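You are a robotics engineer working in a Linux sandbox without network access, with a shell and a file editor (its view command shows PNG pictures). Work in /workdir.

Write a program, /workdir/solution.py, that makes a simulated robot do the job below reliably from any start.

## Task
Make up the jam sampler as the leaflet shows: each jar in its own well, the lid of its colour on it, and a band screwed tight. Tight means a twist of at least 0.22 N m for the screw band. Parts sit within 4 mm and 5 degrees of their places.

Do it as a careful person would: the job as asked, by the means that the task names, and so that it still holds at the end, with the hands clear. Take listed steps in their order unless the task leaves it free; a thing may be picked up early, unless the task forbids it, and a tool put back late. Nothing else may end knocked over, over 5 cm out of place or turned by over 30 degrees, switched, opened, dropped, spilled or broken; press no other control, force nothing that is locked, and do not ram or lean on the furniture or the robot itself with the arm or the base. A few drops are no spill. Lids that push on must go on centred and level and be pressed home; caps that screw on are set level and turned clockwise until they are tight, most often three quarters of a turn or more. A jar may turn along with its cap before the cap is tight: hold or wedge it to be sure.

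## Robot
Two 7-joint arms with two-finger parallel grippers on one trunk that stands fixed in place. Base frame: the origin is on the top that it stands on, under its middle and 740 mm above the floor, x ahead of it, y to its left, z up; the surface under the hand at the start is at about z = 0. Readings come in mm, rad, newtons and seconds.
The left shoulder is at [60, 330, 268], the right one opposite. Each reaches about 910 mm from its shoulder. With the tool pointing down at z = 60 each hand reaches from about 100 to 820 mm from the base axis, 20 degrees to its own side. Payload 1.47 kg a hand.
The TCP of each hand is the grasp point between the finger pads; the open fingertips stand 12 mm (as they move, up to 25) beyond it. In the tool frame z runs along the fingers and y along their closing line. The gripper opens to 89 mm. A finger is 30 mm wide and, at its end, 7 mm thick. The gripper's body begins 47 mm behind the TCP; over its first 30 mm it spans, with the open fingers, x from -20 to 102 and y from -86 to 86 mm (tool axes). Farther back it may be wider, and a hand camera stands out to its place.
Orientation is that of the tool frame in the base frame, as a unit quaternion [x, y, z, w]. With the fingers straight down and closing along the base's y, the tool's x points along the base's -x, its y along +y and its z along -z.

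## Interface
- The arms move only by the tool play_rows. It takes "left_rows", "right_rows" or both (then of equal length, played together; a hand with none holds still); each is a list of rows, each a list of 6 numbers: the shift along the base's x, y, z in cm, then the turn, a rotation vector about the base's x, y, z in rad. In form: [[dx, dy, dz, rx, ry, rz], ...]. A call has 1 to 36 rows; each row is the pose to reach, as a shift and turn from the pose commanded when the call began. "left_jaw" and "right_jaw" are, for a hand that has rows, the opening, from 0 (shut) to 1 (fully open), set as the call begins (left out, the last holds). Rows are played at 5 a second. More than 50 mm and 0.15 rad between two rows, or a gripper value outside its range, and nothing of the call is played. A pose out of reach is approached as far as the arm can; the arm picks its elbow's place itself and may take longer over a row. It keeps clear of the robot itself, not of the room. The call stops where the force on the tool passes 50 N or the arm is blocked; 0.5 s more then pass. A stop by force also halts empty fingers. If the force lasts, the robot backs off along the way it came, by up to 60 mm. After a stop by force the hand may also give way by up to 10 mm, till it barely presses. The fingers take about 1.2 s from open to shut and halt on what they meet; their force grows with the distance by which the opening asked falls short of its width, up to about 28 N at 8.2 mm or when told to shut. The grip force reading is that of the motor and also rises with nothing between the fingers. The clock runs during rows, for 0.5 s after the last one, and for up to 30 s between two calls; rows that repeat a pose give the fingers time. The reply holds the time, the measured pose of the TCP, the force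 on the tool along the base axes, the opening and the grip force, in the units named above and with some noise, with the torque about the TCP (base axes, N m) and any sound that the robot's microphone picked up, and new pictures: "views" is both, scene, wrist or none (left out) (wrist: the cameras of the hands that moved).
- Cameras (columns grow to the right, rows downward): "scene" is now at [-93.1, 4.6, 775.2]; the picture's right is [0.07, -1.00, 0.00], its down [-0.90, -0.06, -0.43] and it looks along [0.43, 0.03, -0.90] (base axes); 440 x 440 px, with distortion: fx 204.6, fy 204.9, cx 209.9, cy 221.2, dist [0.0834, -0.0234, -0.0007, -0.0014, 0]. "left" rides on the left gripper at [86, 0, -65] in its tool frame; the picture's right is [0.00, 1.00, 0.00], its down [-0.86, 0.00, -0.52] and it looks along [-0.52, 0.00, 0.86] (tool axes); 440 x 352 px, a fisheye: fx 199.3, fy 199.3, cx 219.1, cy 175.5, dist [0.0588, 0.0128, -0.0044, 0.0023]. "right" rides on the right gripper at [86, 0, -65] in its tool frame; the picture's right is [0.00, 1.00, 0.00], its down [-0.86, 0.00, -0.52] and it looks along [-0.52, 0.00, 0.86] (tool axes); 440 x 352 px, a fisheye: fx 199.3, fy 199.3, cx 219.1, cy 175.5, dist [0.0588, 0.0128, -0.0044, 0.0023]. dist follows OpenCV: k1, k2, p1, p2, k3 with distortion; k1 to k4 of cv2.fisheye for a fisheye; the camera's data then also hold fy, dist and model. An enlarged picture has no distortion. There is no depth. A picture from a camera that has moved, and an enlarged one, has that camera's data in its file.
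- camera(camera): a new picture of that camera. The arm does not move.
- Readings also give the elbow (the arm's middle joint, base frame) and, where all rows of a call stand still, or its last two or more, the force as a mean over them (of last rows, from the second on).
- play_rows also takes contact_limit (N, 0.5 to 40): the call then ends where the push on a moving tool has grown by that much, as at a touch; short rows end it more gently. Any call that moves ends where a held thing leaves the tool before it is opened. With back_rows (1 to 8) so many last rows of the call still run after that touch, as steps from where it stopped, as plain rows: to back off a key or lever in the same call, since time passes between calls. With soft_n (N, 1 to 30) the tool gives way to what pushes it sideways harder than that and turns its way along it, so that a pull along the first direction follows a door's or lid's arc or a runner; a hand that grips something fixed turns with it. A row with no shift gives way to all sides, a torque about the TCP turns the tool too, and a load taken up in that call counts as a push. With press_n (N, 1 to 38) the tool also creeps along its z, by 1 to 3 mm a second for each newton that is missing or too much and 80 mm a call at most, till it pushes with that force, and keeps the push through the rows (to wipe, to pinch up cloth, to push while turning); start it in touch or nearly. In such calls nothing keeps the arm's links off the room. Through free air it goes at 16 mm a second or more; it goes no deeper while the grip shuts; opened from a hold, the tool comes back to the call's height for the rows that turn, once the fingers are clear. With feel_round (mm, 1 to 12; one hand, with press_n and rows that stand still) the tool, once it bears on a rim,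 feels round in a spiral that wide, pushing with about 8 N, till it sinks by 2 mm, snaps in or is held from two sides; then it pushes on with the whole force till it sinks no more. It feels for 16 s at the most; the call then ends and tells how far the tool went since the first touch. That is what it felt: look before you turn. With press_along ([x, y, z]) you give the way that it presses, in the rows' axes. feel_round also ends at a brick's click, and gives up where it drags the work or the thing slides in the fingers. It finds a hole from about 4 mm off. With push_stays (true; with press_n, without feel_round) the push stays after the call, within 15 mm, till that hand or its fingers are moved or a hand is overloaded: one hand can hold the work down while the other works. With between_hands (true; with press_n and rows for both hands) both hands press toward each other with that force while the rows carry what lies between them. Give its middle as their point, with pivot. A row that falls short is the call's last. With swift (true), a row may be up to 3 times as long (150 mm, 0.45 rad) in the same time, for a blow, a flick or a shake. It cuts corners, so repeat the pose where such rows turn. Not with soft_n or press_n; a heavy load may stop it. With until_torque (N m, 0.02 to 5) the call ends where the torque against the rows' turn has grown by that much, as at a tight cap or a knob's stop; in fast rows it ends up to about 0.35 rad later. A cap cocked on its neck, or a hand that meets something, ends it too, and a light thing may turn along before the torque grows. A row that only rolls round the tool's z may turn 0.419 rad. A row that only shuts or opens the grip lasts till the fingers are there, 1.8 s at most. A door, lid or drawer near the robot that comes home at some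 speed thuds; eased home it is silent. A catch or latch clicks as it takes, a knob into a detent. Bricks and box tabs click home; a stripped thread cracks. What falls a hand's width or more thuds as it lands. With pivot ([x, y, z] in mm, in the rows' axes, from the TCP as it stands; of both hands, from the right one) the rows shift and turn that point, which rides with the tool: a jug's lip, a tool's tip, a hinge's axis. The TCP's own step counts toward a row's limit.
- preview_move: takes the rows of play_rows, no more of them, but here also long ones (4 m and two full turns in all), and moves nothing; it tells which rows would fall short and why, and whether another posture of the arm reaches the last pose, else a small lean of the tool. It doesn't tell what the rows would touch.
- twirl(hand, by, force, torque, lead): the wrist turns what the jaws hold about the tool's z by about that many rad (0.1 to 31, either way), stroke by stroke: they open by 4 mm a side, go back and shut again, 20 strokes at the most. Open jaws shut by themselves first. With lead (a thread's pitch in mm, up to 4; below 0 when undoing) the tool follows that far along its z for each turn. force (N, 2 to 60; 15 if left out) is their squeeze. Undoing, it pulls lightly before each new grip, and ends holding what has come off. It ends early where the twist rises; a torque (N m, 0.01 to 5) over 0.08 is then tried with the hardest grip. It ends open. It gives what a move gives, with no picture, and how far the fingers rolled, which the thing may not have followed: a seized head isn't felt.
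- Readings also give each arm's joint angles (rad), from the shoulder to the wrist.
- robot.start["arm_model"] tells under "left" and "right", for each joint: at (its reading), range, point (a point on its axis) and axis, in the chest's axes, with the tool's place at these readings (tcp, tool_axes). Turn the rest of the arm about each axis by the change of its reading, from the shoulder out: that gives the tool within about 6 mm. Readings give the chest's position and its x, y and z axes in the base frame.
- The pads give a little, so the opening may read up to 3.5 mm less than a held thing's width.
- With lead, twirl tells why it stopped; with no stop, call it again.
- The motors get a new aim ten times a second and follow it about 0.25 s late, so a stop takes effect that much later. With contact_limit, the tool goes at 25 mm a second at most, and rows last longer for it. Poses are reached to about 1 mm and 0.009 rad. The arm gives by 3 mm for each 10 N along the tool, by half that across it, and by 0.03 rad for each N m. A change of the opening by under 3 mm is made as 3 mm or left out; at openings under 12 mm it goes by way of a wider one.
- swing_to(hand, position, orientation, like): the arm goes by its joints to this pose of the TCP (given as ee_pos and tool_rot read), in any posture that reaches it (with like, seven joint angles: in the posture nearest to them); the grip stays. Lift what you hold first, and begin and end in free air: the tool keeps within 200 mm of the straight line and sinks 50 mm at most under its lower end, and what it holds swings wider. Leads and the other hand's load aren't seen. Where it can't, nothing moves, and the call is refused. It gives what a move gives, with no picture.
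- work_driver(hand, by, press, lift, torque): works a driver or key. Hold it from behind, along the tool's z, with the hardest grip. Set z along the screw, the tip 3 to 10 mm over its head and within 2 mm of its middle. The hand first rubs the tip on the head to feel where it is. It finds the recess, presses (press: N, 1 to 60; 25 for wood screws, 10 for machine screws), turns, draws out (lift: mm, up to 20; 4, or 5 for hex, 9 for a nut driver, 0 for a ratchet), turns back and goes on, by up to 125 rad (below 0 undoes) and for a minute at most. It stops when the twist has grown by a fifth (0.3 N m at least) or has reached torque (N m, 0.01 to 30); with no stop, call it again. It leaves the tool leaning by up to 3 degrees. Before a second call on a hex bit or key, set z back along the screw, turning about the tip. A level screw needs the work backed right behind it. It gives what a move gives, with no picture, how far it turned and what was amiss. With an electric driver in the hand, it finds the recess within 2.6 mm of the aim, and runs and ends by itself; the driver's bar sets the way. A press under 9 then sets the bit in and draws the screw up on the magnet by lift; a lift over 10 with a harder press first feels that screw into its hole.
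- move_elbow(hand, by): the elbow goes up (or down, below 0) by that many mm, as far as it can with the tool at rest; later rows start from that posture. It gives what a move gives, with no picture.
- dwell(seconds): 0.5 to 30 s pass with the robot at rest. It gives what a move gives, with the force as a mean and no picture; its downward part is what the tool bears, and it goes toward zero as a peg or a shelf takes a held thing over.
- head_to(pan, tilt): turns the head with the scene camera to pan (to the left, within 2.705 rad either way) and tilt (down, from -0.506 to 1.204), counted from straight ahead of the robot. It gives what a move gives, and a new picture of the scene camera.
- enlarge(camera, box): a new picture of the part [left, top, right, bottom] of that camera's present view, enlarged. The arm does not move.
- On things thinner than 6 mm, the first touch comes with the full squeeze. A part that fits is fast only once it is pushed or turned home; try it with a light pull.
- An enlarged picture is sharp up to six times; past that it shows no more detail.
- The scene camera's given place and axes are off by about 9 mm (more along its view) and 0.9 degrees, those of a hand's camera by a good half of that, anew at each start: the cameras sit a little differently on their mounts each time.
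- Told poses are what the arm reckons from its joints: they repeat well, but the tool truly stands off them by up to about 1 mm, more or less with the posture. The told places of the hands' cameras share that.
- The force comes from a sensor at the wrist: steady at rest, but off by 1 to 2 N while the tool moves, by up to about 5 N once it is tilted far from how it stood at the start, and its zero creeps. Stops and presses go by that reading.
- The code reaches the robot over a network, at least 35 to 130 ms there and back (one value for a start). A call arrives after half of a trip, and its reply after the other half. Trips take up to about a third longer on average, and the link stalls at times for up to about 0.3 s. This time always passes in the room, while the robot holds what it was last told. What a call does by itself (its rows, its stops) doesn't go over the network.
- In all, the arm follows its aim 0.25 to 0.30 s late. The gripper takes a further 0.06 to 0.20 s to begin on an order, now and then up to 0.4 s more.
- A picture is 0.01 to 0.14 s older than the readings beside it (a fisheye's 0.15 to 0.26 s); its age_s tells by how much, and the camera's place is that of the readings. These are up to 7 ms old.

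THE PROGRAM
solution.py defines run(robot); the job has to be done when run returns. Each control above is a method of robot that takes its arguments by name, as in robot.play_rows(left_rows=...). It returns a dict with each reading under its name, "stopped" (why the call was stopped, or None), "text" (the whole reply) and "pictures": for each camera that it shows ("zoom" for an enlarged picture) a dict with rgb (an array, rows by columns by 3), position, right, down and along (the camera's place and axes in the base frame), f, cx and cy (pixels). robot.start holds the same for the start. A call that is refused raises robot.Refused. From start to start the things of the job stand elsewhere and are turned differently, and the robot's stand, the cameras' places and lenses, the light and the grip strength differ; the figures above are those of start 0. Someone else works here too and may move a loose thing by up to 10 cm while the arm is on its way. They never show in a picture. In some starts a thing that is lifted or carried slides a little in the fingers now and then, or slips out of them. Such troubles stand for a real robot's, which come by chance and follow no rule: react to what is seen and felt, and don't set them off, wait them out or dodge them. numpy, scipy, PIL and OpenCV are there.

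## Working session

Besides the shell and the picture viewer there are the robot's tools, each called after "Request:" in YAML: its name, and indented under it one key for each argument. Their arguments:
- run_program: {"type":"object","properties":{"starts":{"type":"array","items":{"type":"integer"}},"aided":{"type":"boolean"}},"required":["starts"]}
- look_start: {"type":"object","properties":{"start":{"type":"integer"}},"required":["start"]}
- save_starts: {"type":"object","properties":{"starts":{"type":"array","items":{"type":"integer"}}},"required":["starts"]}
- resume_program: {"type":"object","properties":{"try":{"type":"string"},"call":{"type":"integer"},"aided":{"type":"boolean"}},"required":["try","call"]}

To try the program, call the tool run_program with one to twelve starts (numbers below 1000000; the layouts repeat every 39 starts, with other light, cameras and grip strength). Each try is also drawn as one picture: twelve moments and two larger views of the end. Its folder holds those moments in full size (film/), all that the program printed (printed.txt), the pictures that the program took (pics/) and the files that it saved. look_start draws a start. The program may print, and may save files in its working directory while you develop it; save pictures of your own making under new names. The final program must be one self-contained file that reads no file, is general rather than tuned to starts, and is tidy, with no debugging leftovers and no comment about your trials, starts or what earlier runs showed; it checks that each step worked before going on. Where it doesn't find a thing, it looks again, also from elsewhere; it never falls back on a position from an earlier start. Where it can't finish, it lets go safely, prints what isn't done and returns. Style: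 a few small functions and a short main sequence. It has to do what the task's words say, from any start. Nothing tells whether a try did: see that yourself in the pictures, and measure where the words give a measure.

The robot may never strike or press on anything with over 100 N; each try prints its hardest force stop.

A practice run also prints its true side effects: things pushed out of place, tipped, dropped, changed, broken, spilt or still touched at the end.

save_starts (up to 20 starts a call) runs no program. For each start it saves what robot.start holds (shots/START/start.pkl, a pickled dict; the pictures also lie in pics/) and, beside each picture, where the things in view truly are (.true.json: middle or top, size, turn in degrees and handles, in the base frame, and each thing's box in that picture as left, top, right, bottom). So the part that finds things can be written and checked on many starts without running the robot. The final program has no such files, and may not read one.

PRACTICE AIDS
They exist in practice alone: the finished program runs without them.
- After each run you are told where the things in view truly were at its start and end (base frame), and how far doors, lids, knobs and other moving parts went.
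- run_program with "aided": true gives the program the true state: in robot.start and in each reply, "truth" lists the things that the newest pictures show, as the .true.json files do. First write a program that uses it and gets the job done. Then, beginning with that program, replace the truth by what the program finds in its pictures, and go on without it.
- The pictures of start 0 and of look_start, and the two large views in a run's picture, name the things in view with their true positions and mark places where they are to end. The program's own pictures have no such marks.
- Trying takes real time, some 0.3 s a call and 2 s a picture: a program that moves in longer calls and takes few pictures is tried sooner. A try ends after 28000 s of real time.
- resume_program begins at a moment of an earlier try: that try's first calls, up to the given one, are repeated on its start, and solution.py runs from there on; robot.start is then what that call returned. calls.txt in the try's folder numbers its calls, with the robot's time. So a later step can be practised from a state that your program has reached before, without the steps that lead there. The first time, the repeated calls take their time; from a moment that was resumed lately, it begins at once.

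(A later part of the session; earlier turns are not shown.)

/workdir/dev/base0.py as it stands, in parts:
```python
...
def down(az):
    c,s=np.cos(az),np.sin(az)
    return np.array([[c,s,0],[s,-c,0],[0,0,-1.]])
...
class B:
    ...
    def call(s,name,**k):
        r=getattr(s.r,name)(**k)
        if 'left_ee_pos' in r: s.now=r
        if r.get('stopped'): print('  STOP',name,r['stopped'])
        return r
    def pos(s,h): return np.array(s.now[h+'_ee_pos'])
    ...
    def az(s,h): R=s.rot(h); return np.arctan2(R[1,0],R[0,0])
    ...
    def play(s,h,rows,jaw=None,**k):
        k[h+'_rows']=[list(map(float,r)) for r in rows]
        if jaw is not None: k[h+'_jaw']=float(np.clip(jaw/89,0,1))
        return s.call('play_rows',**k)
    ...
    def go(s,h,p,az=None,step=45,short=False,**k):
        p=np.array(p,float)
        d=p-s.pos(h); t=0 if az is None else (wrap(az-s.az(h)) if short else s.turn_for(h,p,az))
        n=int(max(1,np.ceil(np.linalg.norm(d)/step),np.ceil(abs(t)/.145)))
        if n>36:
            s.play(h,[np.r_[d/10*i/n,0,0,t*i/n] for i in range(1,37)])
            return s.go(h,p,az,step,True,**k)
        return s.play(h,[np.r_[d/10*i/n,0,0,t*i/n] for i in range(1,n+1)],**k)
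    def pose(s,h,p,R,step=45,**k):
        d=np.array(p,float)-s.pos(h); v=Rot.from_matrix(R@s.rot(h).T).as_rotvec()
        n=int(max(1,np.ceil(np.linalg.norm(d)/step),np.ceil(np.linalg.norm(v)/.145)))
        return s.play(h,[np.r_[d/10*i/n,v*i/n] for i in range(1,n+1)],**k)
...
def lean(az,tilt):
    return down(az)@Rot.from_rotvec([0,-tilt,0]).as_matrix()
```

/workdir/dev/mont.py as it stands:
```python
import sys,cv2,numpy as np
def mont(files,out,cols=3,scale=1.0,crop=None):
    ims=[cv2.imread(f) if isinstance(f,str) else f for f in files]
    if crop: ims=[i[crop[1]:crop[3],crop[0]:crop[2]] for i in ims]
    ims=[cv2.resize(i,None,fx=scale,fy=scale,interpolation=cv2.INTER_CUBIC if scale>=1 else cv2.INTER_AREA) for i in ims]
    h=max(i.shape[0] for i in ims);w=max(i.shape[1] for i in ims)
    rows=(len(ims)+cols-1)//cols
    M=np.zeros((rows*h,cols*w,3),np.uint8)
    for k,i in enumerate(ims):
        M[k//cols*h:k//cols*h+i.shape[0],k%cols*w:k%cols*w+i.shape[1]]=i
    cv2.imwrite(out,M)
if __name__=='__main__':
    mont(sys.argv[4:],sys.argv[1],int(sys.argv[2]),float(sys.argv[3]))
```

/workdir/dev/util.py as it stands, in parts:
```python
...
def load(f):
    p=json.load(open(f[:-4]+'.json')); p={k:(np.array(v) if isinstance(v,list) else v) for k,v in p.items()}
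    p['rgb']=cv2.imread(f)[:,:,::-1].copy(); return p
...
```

```bash
cd /workdir; head -31 runs/012_start0/printed.txt; python3 dev/mont.py view/a.png 4 0.9 $(ls runs/012_start0/pics/*zoom.png runs/012_start0/pics/*scene.png | grep -v /000)
```

```text
  STOP play_rows stopped in row 13 (right hand): the torque grew by the amount asked; the commanded pose is now the measured one
seat [336.9  28.3  92.3] -55.9 [0.2, -0.2, 0.8] 0.0 56.2 | [-0.3, 0.1, 0.1] -0.01 68.1 [(338, 27, 47, -72.0), (338, 27, 78, -8.0)] []
grip [340.7  28.5  99.4] 14.7 [1.5, -0.2, -0.1] -0.07 56.2 | [-0.2, 0.0, 0.1] -0.01 68.1 [(338, 27, 47, -72.0), (338, 27, 78, -8.0)] []
               t115.8 [276.6  11.1 195.4] az -165.4 tilt [38.27 10.05] F [-1.3, -1.4, 0.3] T [0.14, -0.1, 0.09] w 0.0 g 22.9 q [ 0.21 -0.5   1.07  2.54 -0.45  0.84 -1.34]
  STOP play_rows stopped in row 6 (left hand): the force on the tool changed by as much as was asked; the commanded pose now lies on the row's line, as far along as the tool got
press [341.1  28.   99.3] 14.9 [2.7, -2.8, -0.4] -0.02 56.2 | [-7.2, 8.4, 37.8] 0.16 0.0 [(338, 27, 47, -72.0), (338, 27, 78, -8.0)] []
turn [342.3  27.   99.3] 1.5 [2.9, -3.1, -0.6] 0.36 55.1 | [-6.9, 8.1, 37.8] 0.12 0.0 [(338, 27, 47, -73.0), (339, 27, 78, -9.0)] []
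regrip [342.4  26.9  99.5] 15.1 [3.0, -2.9, 0.1] -0.04 56.2 | [-6.4, 6.3, 36.5] 0.16 0.0 [(338, 26, 47, -72.0), (338, 26, 78, -8.0)] []
turn [342.8  26.1  99.1] 1.9 [3.8, -4.1, -0.6] 0.35 55.1 | [-6.0, 6.4, 36.3] 0.1 0.0 [(338, 26, 47, -73.0), (339, 26, 78, -9.0)] []
regrip [341.6  26.5 100. ] 13.9 [4.0, -5.3, 0.7] 0.01 56.2 | [-5.9, 5.8, 36.1] 0.13 0.0 [(339, 25, 47, -73.0), (339, 25, 78, -9.0)] []
near [339.3  29.2  99.9] 14.1 [1.7, -1.5, 0.3] -0.07 56.2 | [-1.3, -1.6, 0.4] 0.11 69.6 [(336, 28, 47, -73.0), (336, 28, 79, -9.0)] []
in [339.3  29.2  99.9] 14.1 [1.7, -1.6, 0.4] -0.07 56.2 | [-1.3, -1.4, 0.2] 0.09 69.6 [(336, 28, 47, -73.0), (336, 28, 79, -9.0)] []
               t141.5 [318.8  22.3  58.8] az -164.9 tilt [38.53 10.11] F [-1.3, -1.4, 0.2] T [0.14, -0.11, 0.09] w 69.6 g 0.1 q [-0.68 -0.5   1.85  2.58 -0.74  0.44 -0.97]
               t141.5 [339.3  29.2  99.9] az 14.1 tilt [-37.27  -9.58] F [1.7, -1.6, 0.4] T [-0.13, 0.18, -0.07] w 56.2 g 27.1 q [0.35 0.69 0.49 1.59 0.08 1.55 0.57]
hold [339.6  29.3  99.9] 14.1 [1.7, -3.2, 0.5] -0.03 56.2 | [-2.0, 0.9, 0.9] 0.12 55.9 [(337, 28, 47, -73.0), (337, 28, 79, -9.0)] []
turn [339.7  29.1  99.9] 13.7 [1.9, -3.1, 0.6] 0.17 56.2 | [-1.7, 1.3, 1.6] -0.05 55.9 [(337, 28, 47, -73.0), (337, 28, 79, -10.0)] []
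turn [339.8  29.  100. ] 12.8 [1.6, -3.4, 0.2] 0.25 56.2 | [-1.4, 1.5, 1.8] -0.14 55.9 [(337, 28, 47, -73.0), (337, 28, 79, -11.0)] []
turn [340.2  28.9 100. ] 11.5 [2.1, -3.1, 0.5] 0.26 56.2 | [-1.4, 1.7, 1.6] -0.16 55.9 [(337, 28, 47, -74.0), (337, 28, 79, -11.0)] []
turn [339.8  28.9  99.9] 10.4 [1.6, -3.1, 0.4] 0.26 56.2 | [-1.7, 2.0, 1.8] -0.16 55.9 [(337, 28, 47, -73.0), (337, 28, 79, -11.0)] []
turn [339.9  28.7  99.8] 9.0 [2.6, -3.0, 0.3] 0.26 56.2 | [-1.6, 1.5, 1.5] -0.09 55.9 [(337, 28, 47, -73.0), (337, 28, 79, -11.0)] []
turn [340.4  28.8  99.8] 7.8 [2.0, -3.2, 0.5] 0.22 56.2 | [-1.7, 1.4, 1.5] -0.09 55.9 [(337, 28, 47, -73.0), (337, 28, 79, -11.0)] []
turn [339.7  28.5  99.7] 6.8 [1.2, -3.1, 0.1] 0.12 55.9 | [-2.0, 1.5, 1.4] -0.02 55.9 [(337, 28, 47, -73.0), (337, 28, 79, -11.0)] []
turn [340.   28.6  99.7] 5.1 [1.3, -3.3, 0.3] 0.09 55.9 | [-2.1, 1.5, 1.2] 0.02 55.9 [(337, 28, 47, -73.0), (337, 28, 78, -11.0)] []
turn [340.2  28.5  99.6] 4.0 [1.4, -3.2, 0.5] 0.09 55.9 | [-1.9, 1.5, 1.1] 0.03 55.9 [(337, 28, 47, -73.0), (337, 28, 78, -11.0)] []
turn [340.4  28.4  99.6] 3.1 [1.1, -3.4, 0.7] 0.1 55.5 | [-1.8, 1.4, 1.2] 0.02 55.9 [(337, 28, 47, -73.0), (337, 28, 79, -11.0)] []
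turn [340.6  28.2  99.6] 2.1 [2.7, -3.2, 0.1] 0.15 55.5 | [-1.9, 1.2, 0.9] 0.02 55.9 [(337, 28, 47, -73.0), (337, 28, 79, -11.0)] []
turn [340.6  28.2  99.6] 1.2 [3.1, -3.2, -0.5] 0.25 55.5 | [-2.3, 1.7, 1.5] -0.08 55.9 [(337, 28, 47, -73.0), (337, 28, 79, -11.0)] []
turn [341.   28.   99.6] 0.0 [3.0, -5.0, 0.2] 0.45 55.1 | [-2.3, 1.9, 1.3] -0.28 55.9 [(336, 28, 47, -74.0), (336, 28, 78, -12.0)] []
turn [340.9  28.   99.6] -0.8 [2.7, -5.4, 0.5] 0.5 55.1 | [-2.6, 2.2, 1.8] -0.29 55.9 [(336, 28, 47, -74.0), (336, 28, 79, -12.0)] []
free [340.1  28.4  99.7] -0.8 [2.6, -2.0, -0.4] -0.06 55.1 | [-1.1, -1.4, 0.1] 0.09 70.3 [(336, 28, 47, -74.0), (336, 28, 79, -12.0)] []
free [340.1  28.5  99.7] 0.8 [3.1, -1.4, -0.1] -0.04 55.1 | [-1.1, -1.7, -0.1] 0.12 70.3 [(336, 28, 47, -72.0), (336, 28, 79, -11.0)] []
```

View /workdir/view/a.png

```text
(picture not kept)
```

```bash
cd /workdir
cat dev/base0.py > solution.py; cat >> solution.py <<'E'
def run(robot):
    b=B(robot); h='right'; o='left'
    b.call('dwell',seconds=0.5); robot.camera(camera=h)
    def yaws(r):
        d={t['name'][-3:]:t['yaw'] for t in r['truth'] if abs(t['centre'][0]-337)<20 and abs(t['centre'][1]-27)<20}
        return d['jar'],d['and']
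    def st(tag):
        n=b.now
        print(tag,b.pos(h),'%.1f'%np.degrees(b.az(h)),n[h+'_contact_force'],n[h+'_wrist_torque'][2],n[h+'_width'],'|',n[o+'_wrist_torque'][2],yaws(n),'STOP' if n['stopped'] else '')
    def dither(**k):
        v=[]
        for i in range(10):
            r=b.play(h,[[0,0,0,0,0,0.0227]],**k); j,a=yaws(r); v.append((a-j)%360)
        print('REL',np.mean(v),yaws(r))
    b.call=lambda name,**k:(setattr(b,'now',getattr(robot,name)(**k)),b.now)[1]
    def regrip(az):
        b.play(h,[[0]*6],jaw=66); b.go(h,(337.3,27.5,96),az); b.pose(h,(337.3,27.5,96),down(az)); b.play(h,[[0]*6],jaw=0)
    regrip(2.0)
    b.play(h,[[0,0,-0.01*k,0,0,-0.14*k] for k in range(1,15)]); st('seat'); dither()
    for P in (4,8,12):
        regrip(2.0)
        b.play(h,[[0]*6]*6,press_n=P,push_stays=True); st('press')
        b.play(h,[[0,0,0,0,0,-0.04*k] for k in range(1,13)],press_n=P,push_stays=True); st('turn %d'%P)
        regrip(2.0); dither()
        for T in (0.1,0.15,0.2,0.25,0.3,0.35):
            b.play(h,[[0]*6]*4+[[0,0,0,0,0,-0.04*k] for k in range(1,8)],press_n=P,until_torque=T); st(' until %.2f'%T)
            if not b.now['stopped']: break
            regrip(2.0)
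        regrip(2.0); dither()
    b.play(h,[[0]*6],jaw=68); b.go(h,(337.5,27.5,130),0.2)
    C=np.array([337.3,27.5,0]); az=np.radians(15)
    def at(z,R,L): return C+[0,0,z]-R@[15,0,L]
    R1=lean(az,np.radians(42))
    b.pose(h,at(95,R1,22.5),R1); b.pose(h,at(71,R1,22.5),R1); b.play(h,[[0]*6],jaw=0); st('grip')
    R2=lean(az+np.pi,np.radians(44))
    b.go(o,(260,230,220),-2.0)
    P=at(32,R2,22.5)+14*np.array([-np.cos(az),-np.sin(az),0])
    b.pose(o,at(110,R2,25)-R2[:,2]*80,R2,jaw=70)
    b.pose(o,P-R2[:,2]*70,R2); b.pose(o,P-R2[:,2]*30,R2); b.pose(o,P,R2,step=4,contact_limit=5)
    piv=lambda:[float(v) for v in C+[0,0,78]-b.pos(h)]
    dither(pivot=piv())
    for T in (0.2,0.3,0.4,0.5,0.6):
        b.play(o,[[0]*6],jaw=0); b.call('dwell',seconds=0.5); st('hold')
        a0=b.az(h)
        b.play(h,[[0,0,0,0,0,-0.012*k] for k in range(1,37)],pivot=piv(),until_torque=T); st(' until %.2f'%T)
        b.play(o,[[0]*6],jaw=70); dither(pivot=piv())
        d=a0-b.az(h); b.play(h,[[0,0,0,0,0,d*k/3] for k in (1,2,3)],pivot=piv())
E
```

```text
(no output)
```

Request:
resume_program:
  try: "007_start0"
  call: 90
  aided: true

```text
start 0: the program ran to its end; ended at 378 s after 247 calls; force stops 0; side effects: js band0 is still touched; picture: runs/013_start0/film.png
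truly, at the start (base frame, mm): jam caddy middle [323.0, 70.0, 14.0], turned -90.0 degrees; strawberry jam jar middle [190.0, 74.0, 35.0], turned -139.0 degrees; red flat lid middle [337.0, -301.0, 22.0], turned 177.0 degrees; grape jam jar middle [545.0, 327.0, 35.0], turned 86.0 degrees; purple flat lid middle [253.0, -209.0, 22.0], turned 177.0 degrees; peach jam jar middle [443.0, 117.0, 35.0], turned -64.0 degrees; orange flat lid middle [341.0, -214.0, 22.0], turned 177.0 degrees; mint jam jar middle [145.0, 180.0, 35.0], turned 72.0 degrees; green flat lid middle [249.0, -297.0, 22.0], turned 177.0 degrees; screw band middle [425.0, 25.0, 7.0], turned -177.0 degrees; screw band middle [66.0, -187.0, 7.0], turned 38.0 degrees; screw band middle [33.0, 172.0, 7.0], turned -26.0 degrees; screw band middle [223.0, 313.0, 7.0], turned -120.0 degrees; sampler leaflet middle [631.0, 49.0, 133.0], turned -97.0 degrees; lid rest middle [295.0, -255.0, 10.0], turned -93.0 degrees
truly, at the end (base frame, mm): jam caddy middle [323.0, 70.0, 14.0], turned -90.0 degrees; strawberry jam jar middle [190.0, 74.0, 35.0], turned -139.0 degrees; red flat lid middle [337.0, -301.0, 22.0], turned 177.0 degrees; grape jam jar middle [545.0, 327.0, 35.0], turned 86.0 degrees; purple flat lid middle [253.0, -209.0, 22.0], turned 177.0 degrees; peach jam jar middle [339.0, 26.0, 47.0], turned -106.0 degrees; orange flat lid middle [339.0, 26.0, 82.0], turned 140.0 degrees; mint jam jar middle [145.0, 180.0, 35.0], turned 72.0 degrees; green flat lid middle [249.0, -297.0, 22.0], turned 177.0 degrees; screw band middle [339.0, 26.0, 79.0], turned -45.0 degrees; screw band middle [66.0, -187.0, 7.0], turned 38.0 degrees; screw band middle [33.0, 172.0, 7.0], turned -26.0 degrees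; screw band middle [223.0, 313.0, 7.0], turned -120.0 degrees; sampler leaflet middle [631.0, 49.0, 133.0], turned -97.0 degrees; lid rest middle [295.0, -255.0, 10.0], turned -93.0 degrees
4  95.5] 87.1 [1.2, -1.3, 4.8] 0.04 55.9 | -0.02 (-106.0, -42.0) 
REL 64.0 (-92.0, -28.0)
 until 0.10 [337.2  27.2  95.5] 111.3 [0.3, 1.5, 2.9] 0.02 56.2 | -0.01 (-109.0, -45.0) 
REL 63.8 (-95.0, -32.0)
press [337.9  28.4  96. ] 114.8 [-1.7, -1.5, 6.8] 0.01 55.1 | -0.01 (-95.0, -31.0) 
turn 8 [336.1  28.8  96.3] 87.8 [-3.5, -2.2, 8.1] 0.13 55.1 | -0.01 (-121.0, -58.0) 
REL 62.7 (-108.0, -45.0)
 until 0.10 [337.6  27.1  94.7] 126.4 [0.4, -0.9, 0.8] 0.01 55.5 | -0.01 (-106.0, -44.0) STOP
 until 0.15 [337.3  28.   96.1] 114.1 [0.2, -1.1, 0.9] 0.0 56.2 | -0.01 (-107.0, -44.0) STOP
 until 0.20 [336.4  27.5  95.9] 110.4 [0.3, -0.8, 0.6] -0.01 56.2 | -0.01 (-111.0, -49.0) STOP
 until 0.25 [336.7  28.   95.8] 98.8 [-2.4, -3.7, 7.7] 0.15 55.9 | -0.01 (-127.0, -64.0) 
REL 62.4 (-113.0, -51.0)
press [337.   28.8  94.3] 114.8 [-2.9, -3.1, 11.2] 0.12 55.5 | -0.01 (-114.0, -51.0) 
turn 12 [336.7  29.2  93.4] 87.0 [-2.5, -3.0, 11.2] 0.13 55.5 | -0.02 (-141.0, -79.0) 
REL 62.0 (-129.0, -67.0)
 until 0.10 [337.7  27.6  95.5] 127.2 [-0.2, -1.3, 1.0] 0.0 55.5 | -0.02 (-127.0, -65.0) STOP
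 until 0.15 [337.2  27.5  92.9] 113.4 [0.3, -1.0, 0.1] 0.01 56.2 | -0.02 (-126.0, -64.0) STOP
 until 0.20 [337.7  28.7  90.1] 105.0 [0.7, -1.1, 0.7] -0.01 55.1 | -0.02 (-126.0, -64.0) STOP
 until 0.25 [337.3  28.9  89.9] 99.0 [-0.7, -2.5, 10.0] 0.16 55.1 | -0.02 (-133.0, -71.0) 
REL 62.0 (-120.0, -58.0)
grip [341.   28.7  97.5] 15.0 [1.8, -0.4, 0.1] -0.06 55.9 | -0.02 (-120.0, -58.0) 
REL 62.0 (-107.0, -45.0)
hold [340.9  29.4  97.7] 28.1 [2.1, -0.3, -0.4] -0.07 55.9 | 0.04 (-107.0, -45.0) 
 until 0.20 [340.9  29.3  97.7] 27.6 [1.8, -0.2, -0.5] -0.11 55.9 | 0.07 (-107.0, -46.0) STOP
REL 62.0 (-95.0, -33.0)
hold [341.5  29.4  97.6] 28.5 [3.4, -0.8, -0.4] -0.08 55.9 | 0.04 (-107.0, -45.0) 
 until 0.30 [341.5  29.2  97.5] 28.0 [2.3, -0.5, -0.5] -0.15 55.9 | 0.12 (-107.0, -45.0) STOP
REL 61.9 (-94.0, -33.0)
hold [342.   29.5  97.4] 28.9 [2.2, -0.8, -0.4] -0.03 55.9 | -0.01 (-107.0, -45.0) 
 until 0.40 [342.   29.1  97.4] 27.6 [2.0, -0.6, -0.1] -0.17 55.9 | 0.13 (-108.0, -46.0) STOP
REL 61.7 (-95.0, -33.0)
hold [342.   29.1  97.4] 29.3 [2.1, 0.0, -0.2] -0.18 55.9 | 0.16 (-106.0, -45.0) 
 until 0.50 [342.   28.8  97.4] 27.7 [1.8, -0.5, 0.0] -0.16 55.9 | 0.14 (-108.0, -46.0) STOP
REL 61.4 (-95.0, -33.0)
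hold [342.2  28.8  97.3] 29.5 [1.6, 0.3, -0.2] -0.1 55.9 | 0.11 (-106.0, -45.0) 
 until 0.60 [342.3  27.6  97.7] 24.3 [1.8, 0.6, -0.4] -0.05 55.9 | 0.05 (-111.0, -50.0) STOP
REL 60.7 (-97.0, -37.0)
```

```bash
cd /workdir; head -30 runs/013_start0/printed.txt
```

```text
seat [337.1  27.5  94.7] 1.9 [0.2, 1.0, 0.1] 0.02 55.9 | -0.01 (-110.0, -28.0) 
REL 83.1 (-98.0, -15.0)
press [337.3  27.2  95.8] 114.3 [-0.5, -2.0, 5.3] -0.01 55.9 | -0.01 (-98.0, -14.0) 
turn 4 [337.6  27.4  95.5] 87.1 [1.2, -1.3, 4.8] 0.04 55.9 | -0.02 (-106.0, -42.0) 
REL 64.0 (-92.0, -28.0)
 until 0.10 [337.2  27.2  95.5] 111.3 [0.3, 1.5, 2.9] 0.02 56.2 | -0.01 (-109.0, -45.0) 
REL 63.8 (-95.0, -32.0)
press [337.9  28.4  96. ] 114.8 [-1.7, -1.5, 6.8] 0.01 55.1 | -0.01 (-95.0, -31.0) 
turn 8 [336.1  28.8  96.3] 87.8 [-3.5, -2.2, 8.1] 0.13 55.1 | -0.01 (-121.0, -58.0) 
REL 62.7 (-108.0, -45.0)
 until 0.10 [337.6  27.1  94.7] 126.4 [0.4, -0.9, 0.8] 0.01 55.5 | -0.01 (-106.0, -44.0) STOP
 until 0.15 [337.3  28.   96.1] 114.1 [0.2, -1.1, 0.9] 0.0 56.2 | -0.01 (-107.0, -44.0) STOP
 until 0.20 [336.4  27.5  95.9] 110.4 [0.3, -0.8, 0.6] -0.01 56.2 | -0.01 (-111.0, -49.0) STOP
 until 0.25 [336.7  28.   95.8] 98.8 [-2.4, -3.7, 7.7] 0.15 55.9 | -0.01 (-127.0, -64.0) 
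REL 62.4 (-113.0, -51.0)
press [337.   28.8  94.3] 114.8 [-2.9, -3.1, 11.2] 0.12 55.5 | -0.01 (-114.0, -51.0) 
turn 12 [336.7  29.2  93.4] 87.0 [-2.5, -3.0, 11.2] 0.13 55.5 | -0.02 (-141.0, -79.0) 
REL 62.0 (-129.0, -67.0)
 until 0.10 [337.7  27.6  95.5] 127.2 [-0.2, -1.3, 1.0] 0.0 55.5 | -0.02 (-127.0, -65.0) STOP
 until 0.15 [337.2  27.5  92.9] 113.4 [0.3, -1.0, 0.1] 0.01 56.2 | -0.02 (-126.0, -64.0) STOP
 until 0.20 [337.7  28.7  90.1] 105.0 [0.7, -1.1, 0.7] -0.01 55.1 | -0.02 (-126.0, -64.0) STOP
 until 0.25 [337.3  28.9  89.9] 99.0 [-0.7, -2.5, 10.0] 0.16 55.1 | -0.02 (-133.0, -71.0) 
REL 62.0 (-120.0, -58.0)
grip [341.   28.7  97.5] 15.0 [1.8, -0.4, 0.1] -0.06 55.9 | -0.02 (-120.0, -58.0) 
REL 62.0 (-107.0, -45.0)
hold [340.9  29.4  97.7] 28.1 [2.1, -0.3, -0.4] -0.07 55.9 | 0.04 (-107.0, -45.0) 
 until 0.20 [340.9  29.3  97.7] 27.6 [1.8, -0.2, -0.5] -0.11 55.9 | 0.07 (-107.0, -46.0) STOP
REL 62.0 (-95.0, -33.0)
hold [341.5  29.4  97.6] 28.5 [3.4, -0.8, -0.4] -0.08 55.9 | 0.04 (-107.0, -45.0) 
 until 0.30 [341.5  29.2  97.5] 28.0 [2.3, -0.5, -0.5] -0.15 55.9 | 0.12 (-107.0, -45.0) STOP
```

```bash
cd /workdir; ls; ls dev runs; cat dev/util.py; cat dev/base0.py
```

```text
dev
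pics
runs
shots
solution.py
start0
view
dev:
base0.py
mont.py
t1.py
util.py

runs:
003_start2
004_start10
005_start0
006_start0
007_start0
008_start0
009_start0
010_start1
010_start2
010_start20
010_start3
011_start0
012_start0
013_start0
import json,cv2,numpy as np,glob,pickle
np.set_printoptions(precision=2,suppress=True,linewidth=200)
def load(f):
    p=json.load(open(f[:-4]+'.json')); p={k:(np.array(v) if isinstance(v,list) else v) for k,v in p.items()}
    p['rgb']=cv2.imread(f)[:,:,::-1].copy(); return p
def project(p,P):
    d=np.asarray(P,float)-p['position']; x,y,z=d@p['right'],d@p['down'],d@p['along']
    m=p.get('model')
    if m=='fisheye':
        r=np.hypot(x,y); t=np.arctan2(r,z); k=p['dist']; s=t*(1+k[0]*t**2+k[1]*t**4+k[2]*t**6+k[3]*t**8)/np.maximum(r,1e-9); u,v=x*s,y*s
    else:
        z=np.maximum(z,1e-3); u,v=x/z,y/z
        if m=='radial':
            k=p['dist']; r2=u*u+v*v; s=1+k[0]*r2+k[1]*r2**2+k[4]*r2**3
            u,v=u*s+2*k[2]*u*v+k[3]*(r2+2*u*u),v*s+k[2]*(r2+2*v*v)+2*k[3]*u*v
    return np.stack([p['cx']+p['f']*u,p['cy']+p.get('fy',p['f'])*v],-1)
def rect(p,c,yaw,z,hw,hh,res):
    a,b=np.meshgrid(np.arange(-hw,hw+1e-6,res),-np.arange(-hh,hh+1e-6,res))
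    P=np.stack([c[0]+a*np.cos(yaw)-b*np.sin(yaw),c[1]+a*np.sin(yaw)+b*np.cos(yaw),a*0+z],-1)
    return cv2.remap(p['rgb'],project(p,P).astype(np.float32),None,cv2.INTER_LINEAR)
def things(s):
    th={}
    for c in ['scene','left','right']:
        for t in json.load(open(f'/workdir/shots/{s%39}/pics/000_{c}.true.json'))['things']: th[(t['name'],tuple(t['centre']))]=t
    return list(th.values())
def save(f,im): cv2.imwrite(f,im[:,:,::-1])
import numpy as np, pickle, time
from scipy.spatial.transform import Rotation as Rot
np.set_printoptions(precision=2,suppress=True,linewidth=200)
def down(az):
    c,s=np.cos(az),np.sin(az)
    return np.array([[c,s,0],[s,-c,0],[0,0,-1.]])
BASE={'left':np.array([60.,330.]),'right':np.array([60.,-330.])}
def wrap(a): return (a+np.pi)%(2*np.pi)-np.pi
class B:
    def __init__(s,robot): s.r=robot; s.now=robot.start
    def call(s,name,**k):
        r=getattr(s.r,name)(**k)
        if 'left_ee_pos' in r: s.now=r
        if r.get('stopped'): print('  STOP',name,r['stopped'])
        return r
    def pos(s,h): return np.array(s.now[h+'_ee_pos'])
    def rot(s,h): return Rot.from_quat(s.now[h+'_tool_rot']).as_matrix()
    def az(s,h): R=s.rot(h); return np.arctan2(R[1,0],R[0,0])
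    def q(s,h): return np.array(s.now[h+'_joint angles'])
    def play(s,h,rows,jaw=None,**k):
        k[h+'_rows']=[list(map(float,r)) for r in rows]
        if jaw is not None: k[h+'_jaw']=float(np.clip(jaw/89,0,1))
        return s.call('play_rows',**k)
    def turn_for(s,h,p,az):
        a0=np.arctan2(*(s.pos(h)[:2]-BASE[h])[::-1]); a1=np.arctan2(*(np.array(p)[:2]-BASE[h])[::-1])
        sg=1 if h=='left' else -1
        want=wrap(az-a1)-sg*s.q(h)[6]+(a1-a0)
        return want+wrap(az-s.az(h)-want)
    def go(s,h,p,az=None,step=45,short=False,**k):
        p=np.array(p,float)
        d=p-s.pos(h); t=0 if az is None else (wrap(az-s.az(h)) if short else s.turn_for(h,p,az))
        n=int(max(1,np.ceil(np.linalg.norm(d)/step),np.ceil(abs(t)/.145)))
        if n>36:
            s.play(h,[np.r_[d/10*i/n,0,0,t*i/n] for i in range(1,37)])
            return s.go(h,p,az,step,True,**k)
        return s.play(h,[np.r_[d/10*i/n,0,0,t*i/n] for i in range(1,n+1)],**k)
    def pose(s,h,p,R,step=45,**k):
        d=np.array(p,float)-s.pos(h); v=Rot.from_matrix(R@s.rot(h).T).as_rotvec()
        n=int(max(1,np.ceil(np.linalg.norm(d)/step),np.ceil(np.linalg.norm(v)/.145)))
        return s.play(h,[np.r_[d/10*i/n,v*i/n] for i in range(1,n+1)],**k)
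    def show(s,h,tag=''):
        n=s.now; R=s.rot(h)
        print(f"{tag:14s} t{n['time']:.1f}",s.pos(h),'az %.1f'%np.degrees(s.az(h)),'tilt',np.degrees(R[:2,2]),'F',n[h+'_contact_force'],'T',n[h+'_wrist_torque'],'w',n[h+'_width'],'g',n[h+'_grip_force'],'q',s.q(h))
    def extra(s,r):
        print('   >>',[l for l in r['text'].split('\n') if not l.startswith(('left_','right_','time','chest','head pan'))], [k for k in r if k not in s.r.start])
    def truth(s,r,key=''):
        for t in r.get('truth',[]):
            if key in t['name']: print('     T',t['name'],t['centre'],t['yaw'],t['tilt'],t['foot_top_z'])
def lean(az,tilt):
    return down(az)@Rot.from_rotvec([0,-tilt,0]).as_matrix()
```

```bash
cd /workdir; python3 -c "
import pickle,json
s=pickle.load(open('shots/0/start.pkl','rb'))
print(s.keys())
print(json.dumps(s['arm_model'],indent=0)[:3500].replace('\n',' '))
print(s['text'][:3000])
"; cat shots/0/pics/000_scene.true.json | head -c 3500
```

```text
dict_keys(['stopped', 'text', 'time', 'left_ee_pos', 'left_tool_rot', 'left_contact_force', 'left_wrist_torque', 'left_width', 'left_grip_force', 'left_joint angles', 'left_elbow', 'right_ee_pos', 'right_tool_rot', 'right_contact_force', 'right_wrist_torque', 'right_width', 'right_grip_force', 'right_joint angles', 'right_elbow', 'chest position', 'chest axes', 'head pan, tilt', 'pictures', 'arm_model'])
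{ "left": { "at": [ -1.02276, -0.2721, 0.7025, 2.14169, 0.18535, 1.21423, 2.73999 ], "range": [ [ -3.05433, 3.05433 ], [ -2.02458, 2.05949 ], [ -3.05433, 3.05433 ], [ -0.05236, 3.15905 ], [ -3.05433, 3.05433 ], [ -1.65806, 3.10669 ], [ -3.05433, 3.05433 ] ], "point": [ [ 60.0, 330.0, 0.0 ], [ 60.0, 330.0, 0.0 ], [ 19.0, 262.8, 282.3 ], [ 68.0, 278.0, 293.0 ], [ 393.3, 401.5, 245.3 ], [ 393.3, 401.5, 245.3 ], [ 463.2, 431.5, 148.3 ] ], "axis": [ [ 0.0, 0.0, -1.0 ], [ -0.8535, 0.5211, 0.0 ], [ 0.1401, 0.2294, -0.9632 ], [ -0.3271, 0.9289, 0.1737 ], [ -0.862, -0.3686, 0.3479 ], [ -0.3929, 0.9196, 0.0009 ], [ -0.0007, -0.0013, 1.0 ] ], "slides": [ false, false, false, false, false, false, false ], "tcp": [ 463.3, 431.7, -1.5 ], "tool_axes": [ [ -1.0, -0.0022, -0.0007 ], [ -0.0022, 1.0, 0.0013 ], [ 0.0007, 0.0013, -1.0 ] ] }, "right": { "at": [ 0.4845, 0.00279, 0.09687, 1.95302, 0.00035, 1.18717, -2.55935 ], "range": [ [ -3.05433, 3.05433 ], [ -2.02458, 2.05949 ], [ -3.05433, 3.05433 ], [ -0.05236, 3.15905 ], [ -3.05433, 3.05433 ], [ -1.65806, 3.10669 ], [ -3.05433, 3.05433 ] ], "point": [ [ 60.0, -330.0, 0.0 ], [ 60.0, -330.0, 0.0 ], [ 60.7, -329.6, 293.0 ], [ 104.6, -300.8, 292.9 ], [ 394.2, -110.4, 236.1 ], [ 394.2, -110.4, 236.1 ], [ 457.6, -68.7, 139.0 ] ], "axis": [ [ 0.0, 0.0, 1.0 ], [ -0.4658, 0.8849, 0.0 ], [ 0.0025, 0.0013, 1.0 ], [ -0.5492, 0.8357, 0.0003 ], [ 0.7745, 0.5091, -0.3756 ], [ -0.5491, 0.8358, 0.0007 ], [ -0.0015, -0.0002, -1.0 ] ], "slides": [ false, false, false, false, false, false, false ], "tcp": [ 457.4, -68.8, -10.8 ], "tool_axes": [ [ -1.0, 0.001, 0.0015 ], [ 0.001, 1.0, -0.0002 ], [ -0.0015, -0.0002, -1.0 ] ] } }
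time: 0.0
left_ee_pos: [463.6, 431.6, 266.4]
left_tool_rot: [-0.001, 1.0, 0.001, 0.0]
left_contact_force: [0.0, 0.0, 0.0]
left_wrist_torque: [0.0, 0.0, 0.0]
left_width: 88.8
left_grip_force: 0.0
left_joint angles: [-1.023, -0.272, 0.703, 2.142, 0.185, 1.215, 2.74]
left_elbow: [67.9, 278.1, 560.9]
right_ee_pos: [457.1, -68.9, 257.0]
right_tool_rot: [0.001, 1.0, 0.0, -0.001]
right_contact_force: [0.0, 0.0, 0.0]
right_wrist_torque: [0.0, 0.0, 0.0]
right_width: 88.8
right_grip_force: 0.1
right_joint angles: [0.485, 0.003, 0.098, 1.953, 0.0, 1.187, -2.559]
right_elbow: [103.9, -301.0, 561.0]
chest position: [0.0, 0.0, 268.1]
chest axes: [[1.0, -0.0004, 0.0], [0.0004, 1.0, 0.0], [0.0, 0.0, 1.0]]
head pan, tilt: [0.068, 1.122]
{"time_s": 0.0, "things": [{"name": "jam caddy", "centre": [323.0, 70.0, 14.0], "size": [356.0, 108.0, 28.0], "yaw": -90.0, "tilt": 0, "foot_top_z": [0.0, 28.0], "box": [155, 192, 242, 223]}, {"name": "strawberry jam jar", "centre": [190.0, 74.0, 35.0], "size": [56.0, 56.0, 70.0], "yaw": -139.0, "tilt": 0, "foot_top_z": [0.0, 70.0], "box": [188, 225, 203, 244]}, {"name": "red flat lid", "centre": [337.0, -301.0, 22.0], "size": [50.0, 50.0, 4.0], "yaw": 177.0, "tilt": 0, "foot_top_z": [20.0, 24.0], "box": [283, 204, 296, 214]}, {"name": "grape jam jar", "centre": [545.0, 327.0, 35.0], "size": [56.0, 56.0, 70.0], "yaw": 86.0, "tilt": 0, "foot_top_z": [0.0, 70.0], "box": [140, 149, 155, 169]}, {"name": "purple flat lid", "centre": [253.0, -209.0, 22.0], "size": [50.0, 50.0, 4.0], "yaw": 177.0, "tilt": 0, "foot_top_z": [20.0, 24.0], "box": [261, 220, 274, 232]}, {"name": "peach jam jar", "centre": [443.0, 117.0, 35.0], "size": [56.0, 56.0, 70.0], "yaw": -64.0, "tilt": 0, "foot_top_z": [0.0, 70.0], "box": [184, 171, 198, 190]}, {"name": "orange flat lid", "centre":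 [341.0, -214.0, 22.0], "size": [50.0, 50.0, 4.0], "yaw": 177.0, "tilt": 0, "foot_top_z": [20.0, 24.0], "box": [262, 201, 274, 212]}, {"name": "mint jam jar", "centre": [145.0, 180.0, 35.0], "size": [56.0, 56.0, 70.0], "yaw": 72.0, "tilt": 0, "foot_top_z": [0.0, 70.0], "box": [157, 235, 175, 254]}, {"name": "green flat lid", "centre": [249.0, -297.0, 22.0], "size": [50.0, 50.0, 4.0], "yaw": 177.0, "tilt": 0, "foot_top_z": [20.0, 24.0], "box": [284, 222, 297, 234]}, {"name": "screw band", "centre": [425.0, 25.0, 7.0], "size": [56.0, 56.0, 14.0], "yaw": -177.0, "tilt": 0, "foot_top_z": [0.0, 14.0], "box": [205, 183, 218, 195]}, {"name": "screw band", "centre": [66.0, -187.0, 7.0], "size": [56.0, 56.0, 14.0], "yaw": 38.0, "tilt": 0, "foot_top_z": [0.0, 14.0], "box": [255, 266, 271, 282]}, {"name": "screw band", "centre": [33.0, 172.0, 7.0], "size": [56.0, 56.0, 14.0], "yaw": -26.0, "tilt": 0, "foot_top_z": [0.0, 14.0], "box": [156, 267, 172, 285]}, {"name": "screw band", "centre": [223.0, 313.0, 7.0], "size": [56.0, 56.0, 14.0], "yaw": -120.0, "tilt": 0, "foot_top_z": [0.0, 14.0], "box": [130, 219, 145, 233]}, {"name": "sampler leaflet", "centre": [631.0, 49.0, 133.0], "size": [420.0, 193.0, 265.0], "yaw": -97.0, "tilt": 0, "foot_top_z": [0.0, 265.0], "box": [158, 83, 269, 176]}, {"name": "lid rest", "centre": [295.0, -255.0, 10.0], "size": [144.0, 144.0, 20.0], "yaw": -93.0, "tilt": 0, "foot_top_z": [0.0, 20.0], "box": [259, 202, 296, 237]}]}
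```

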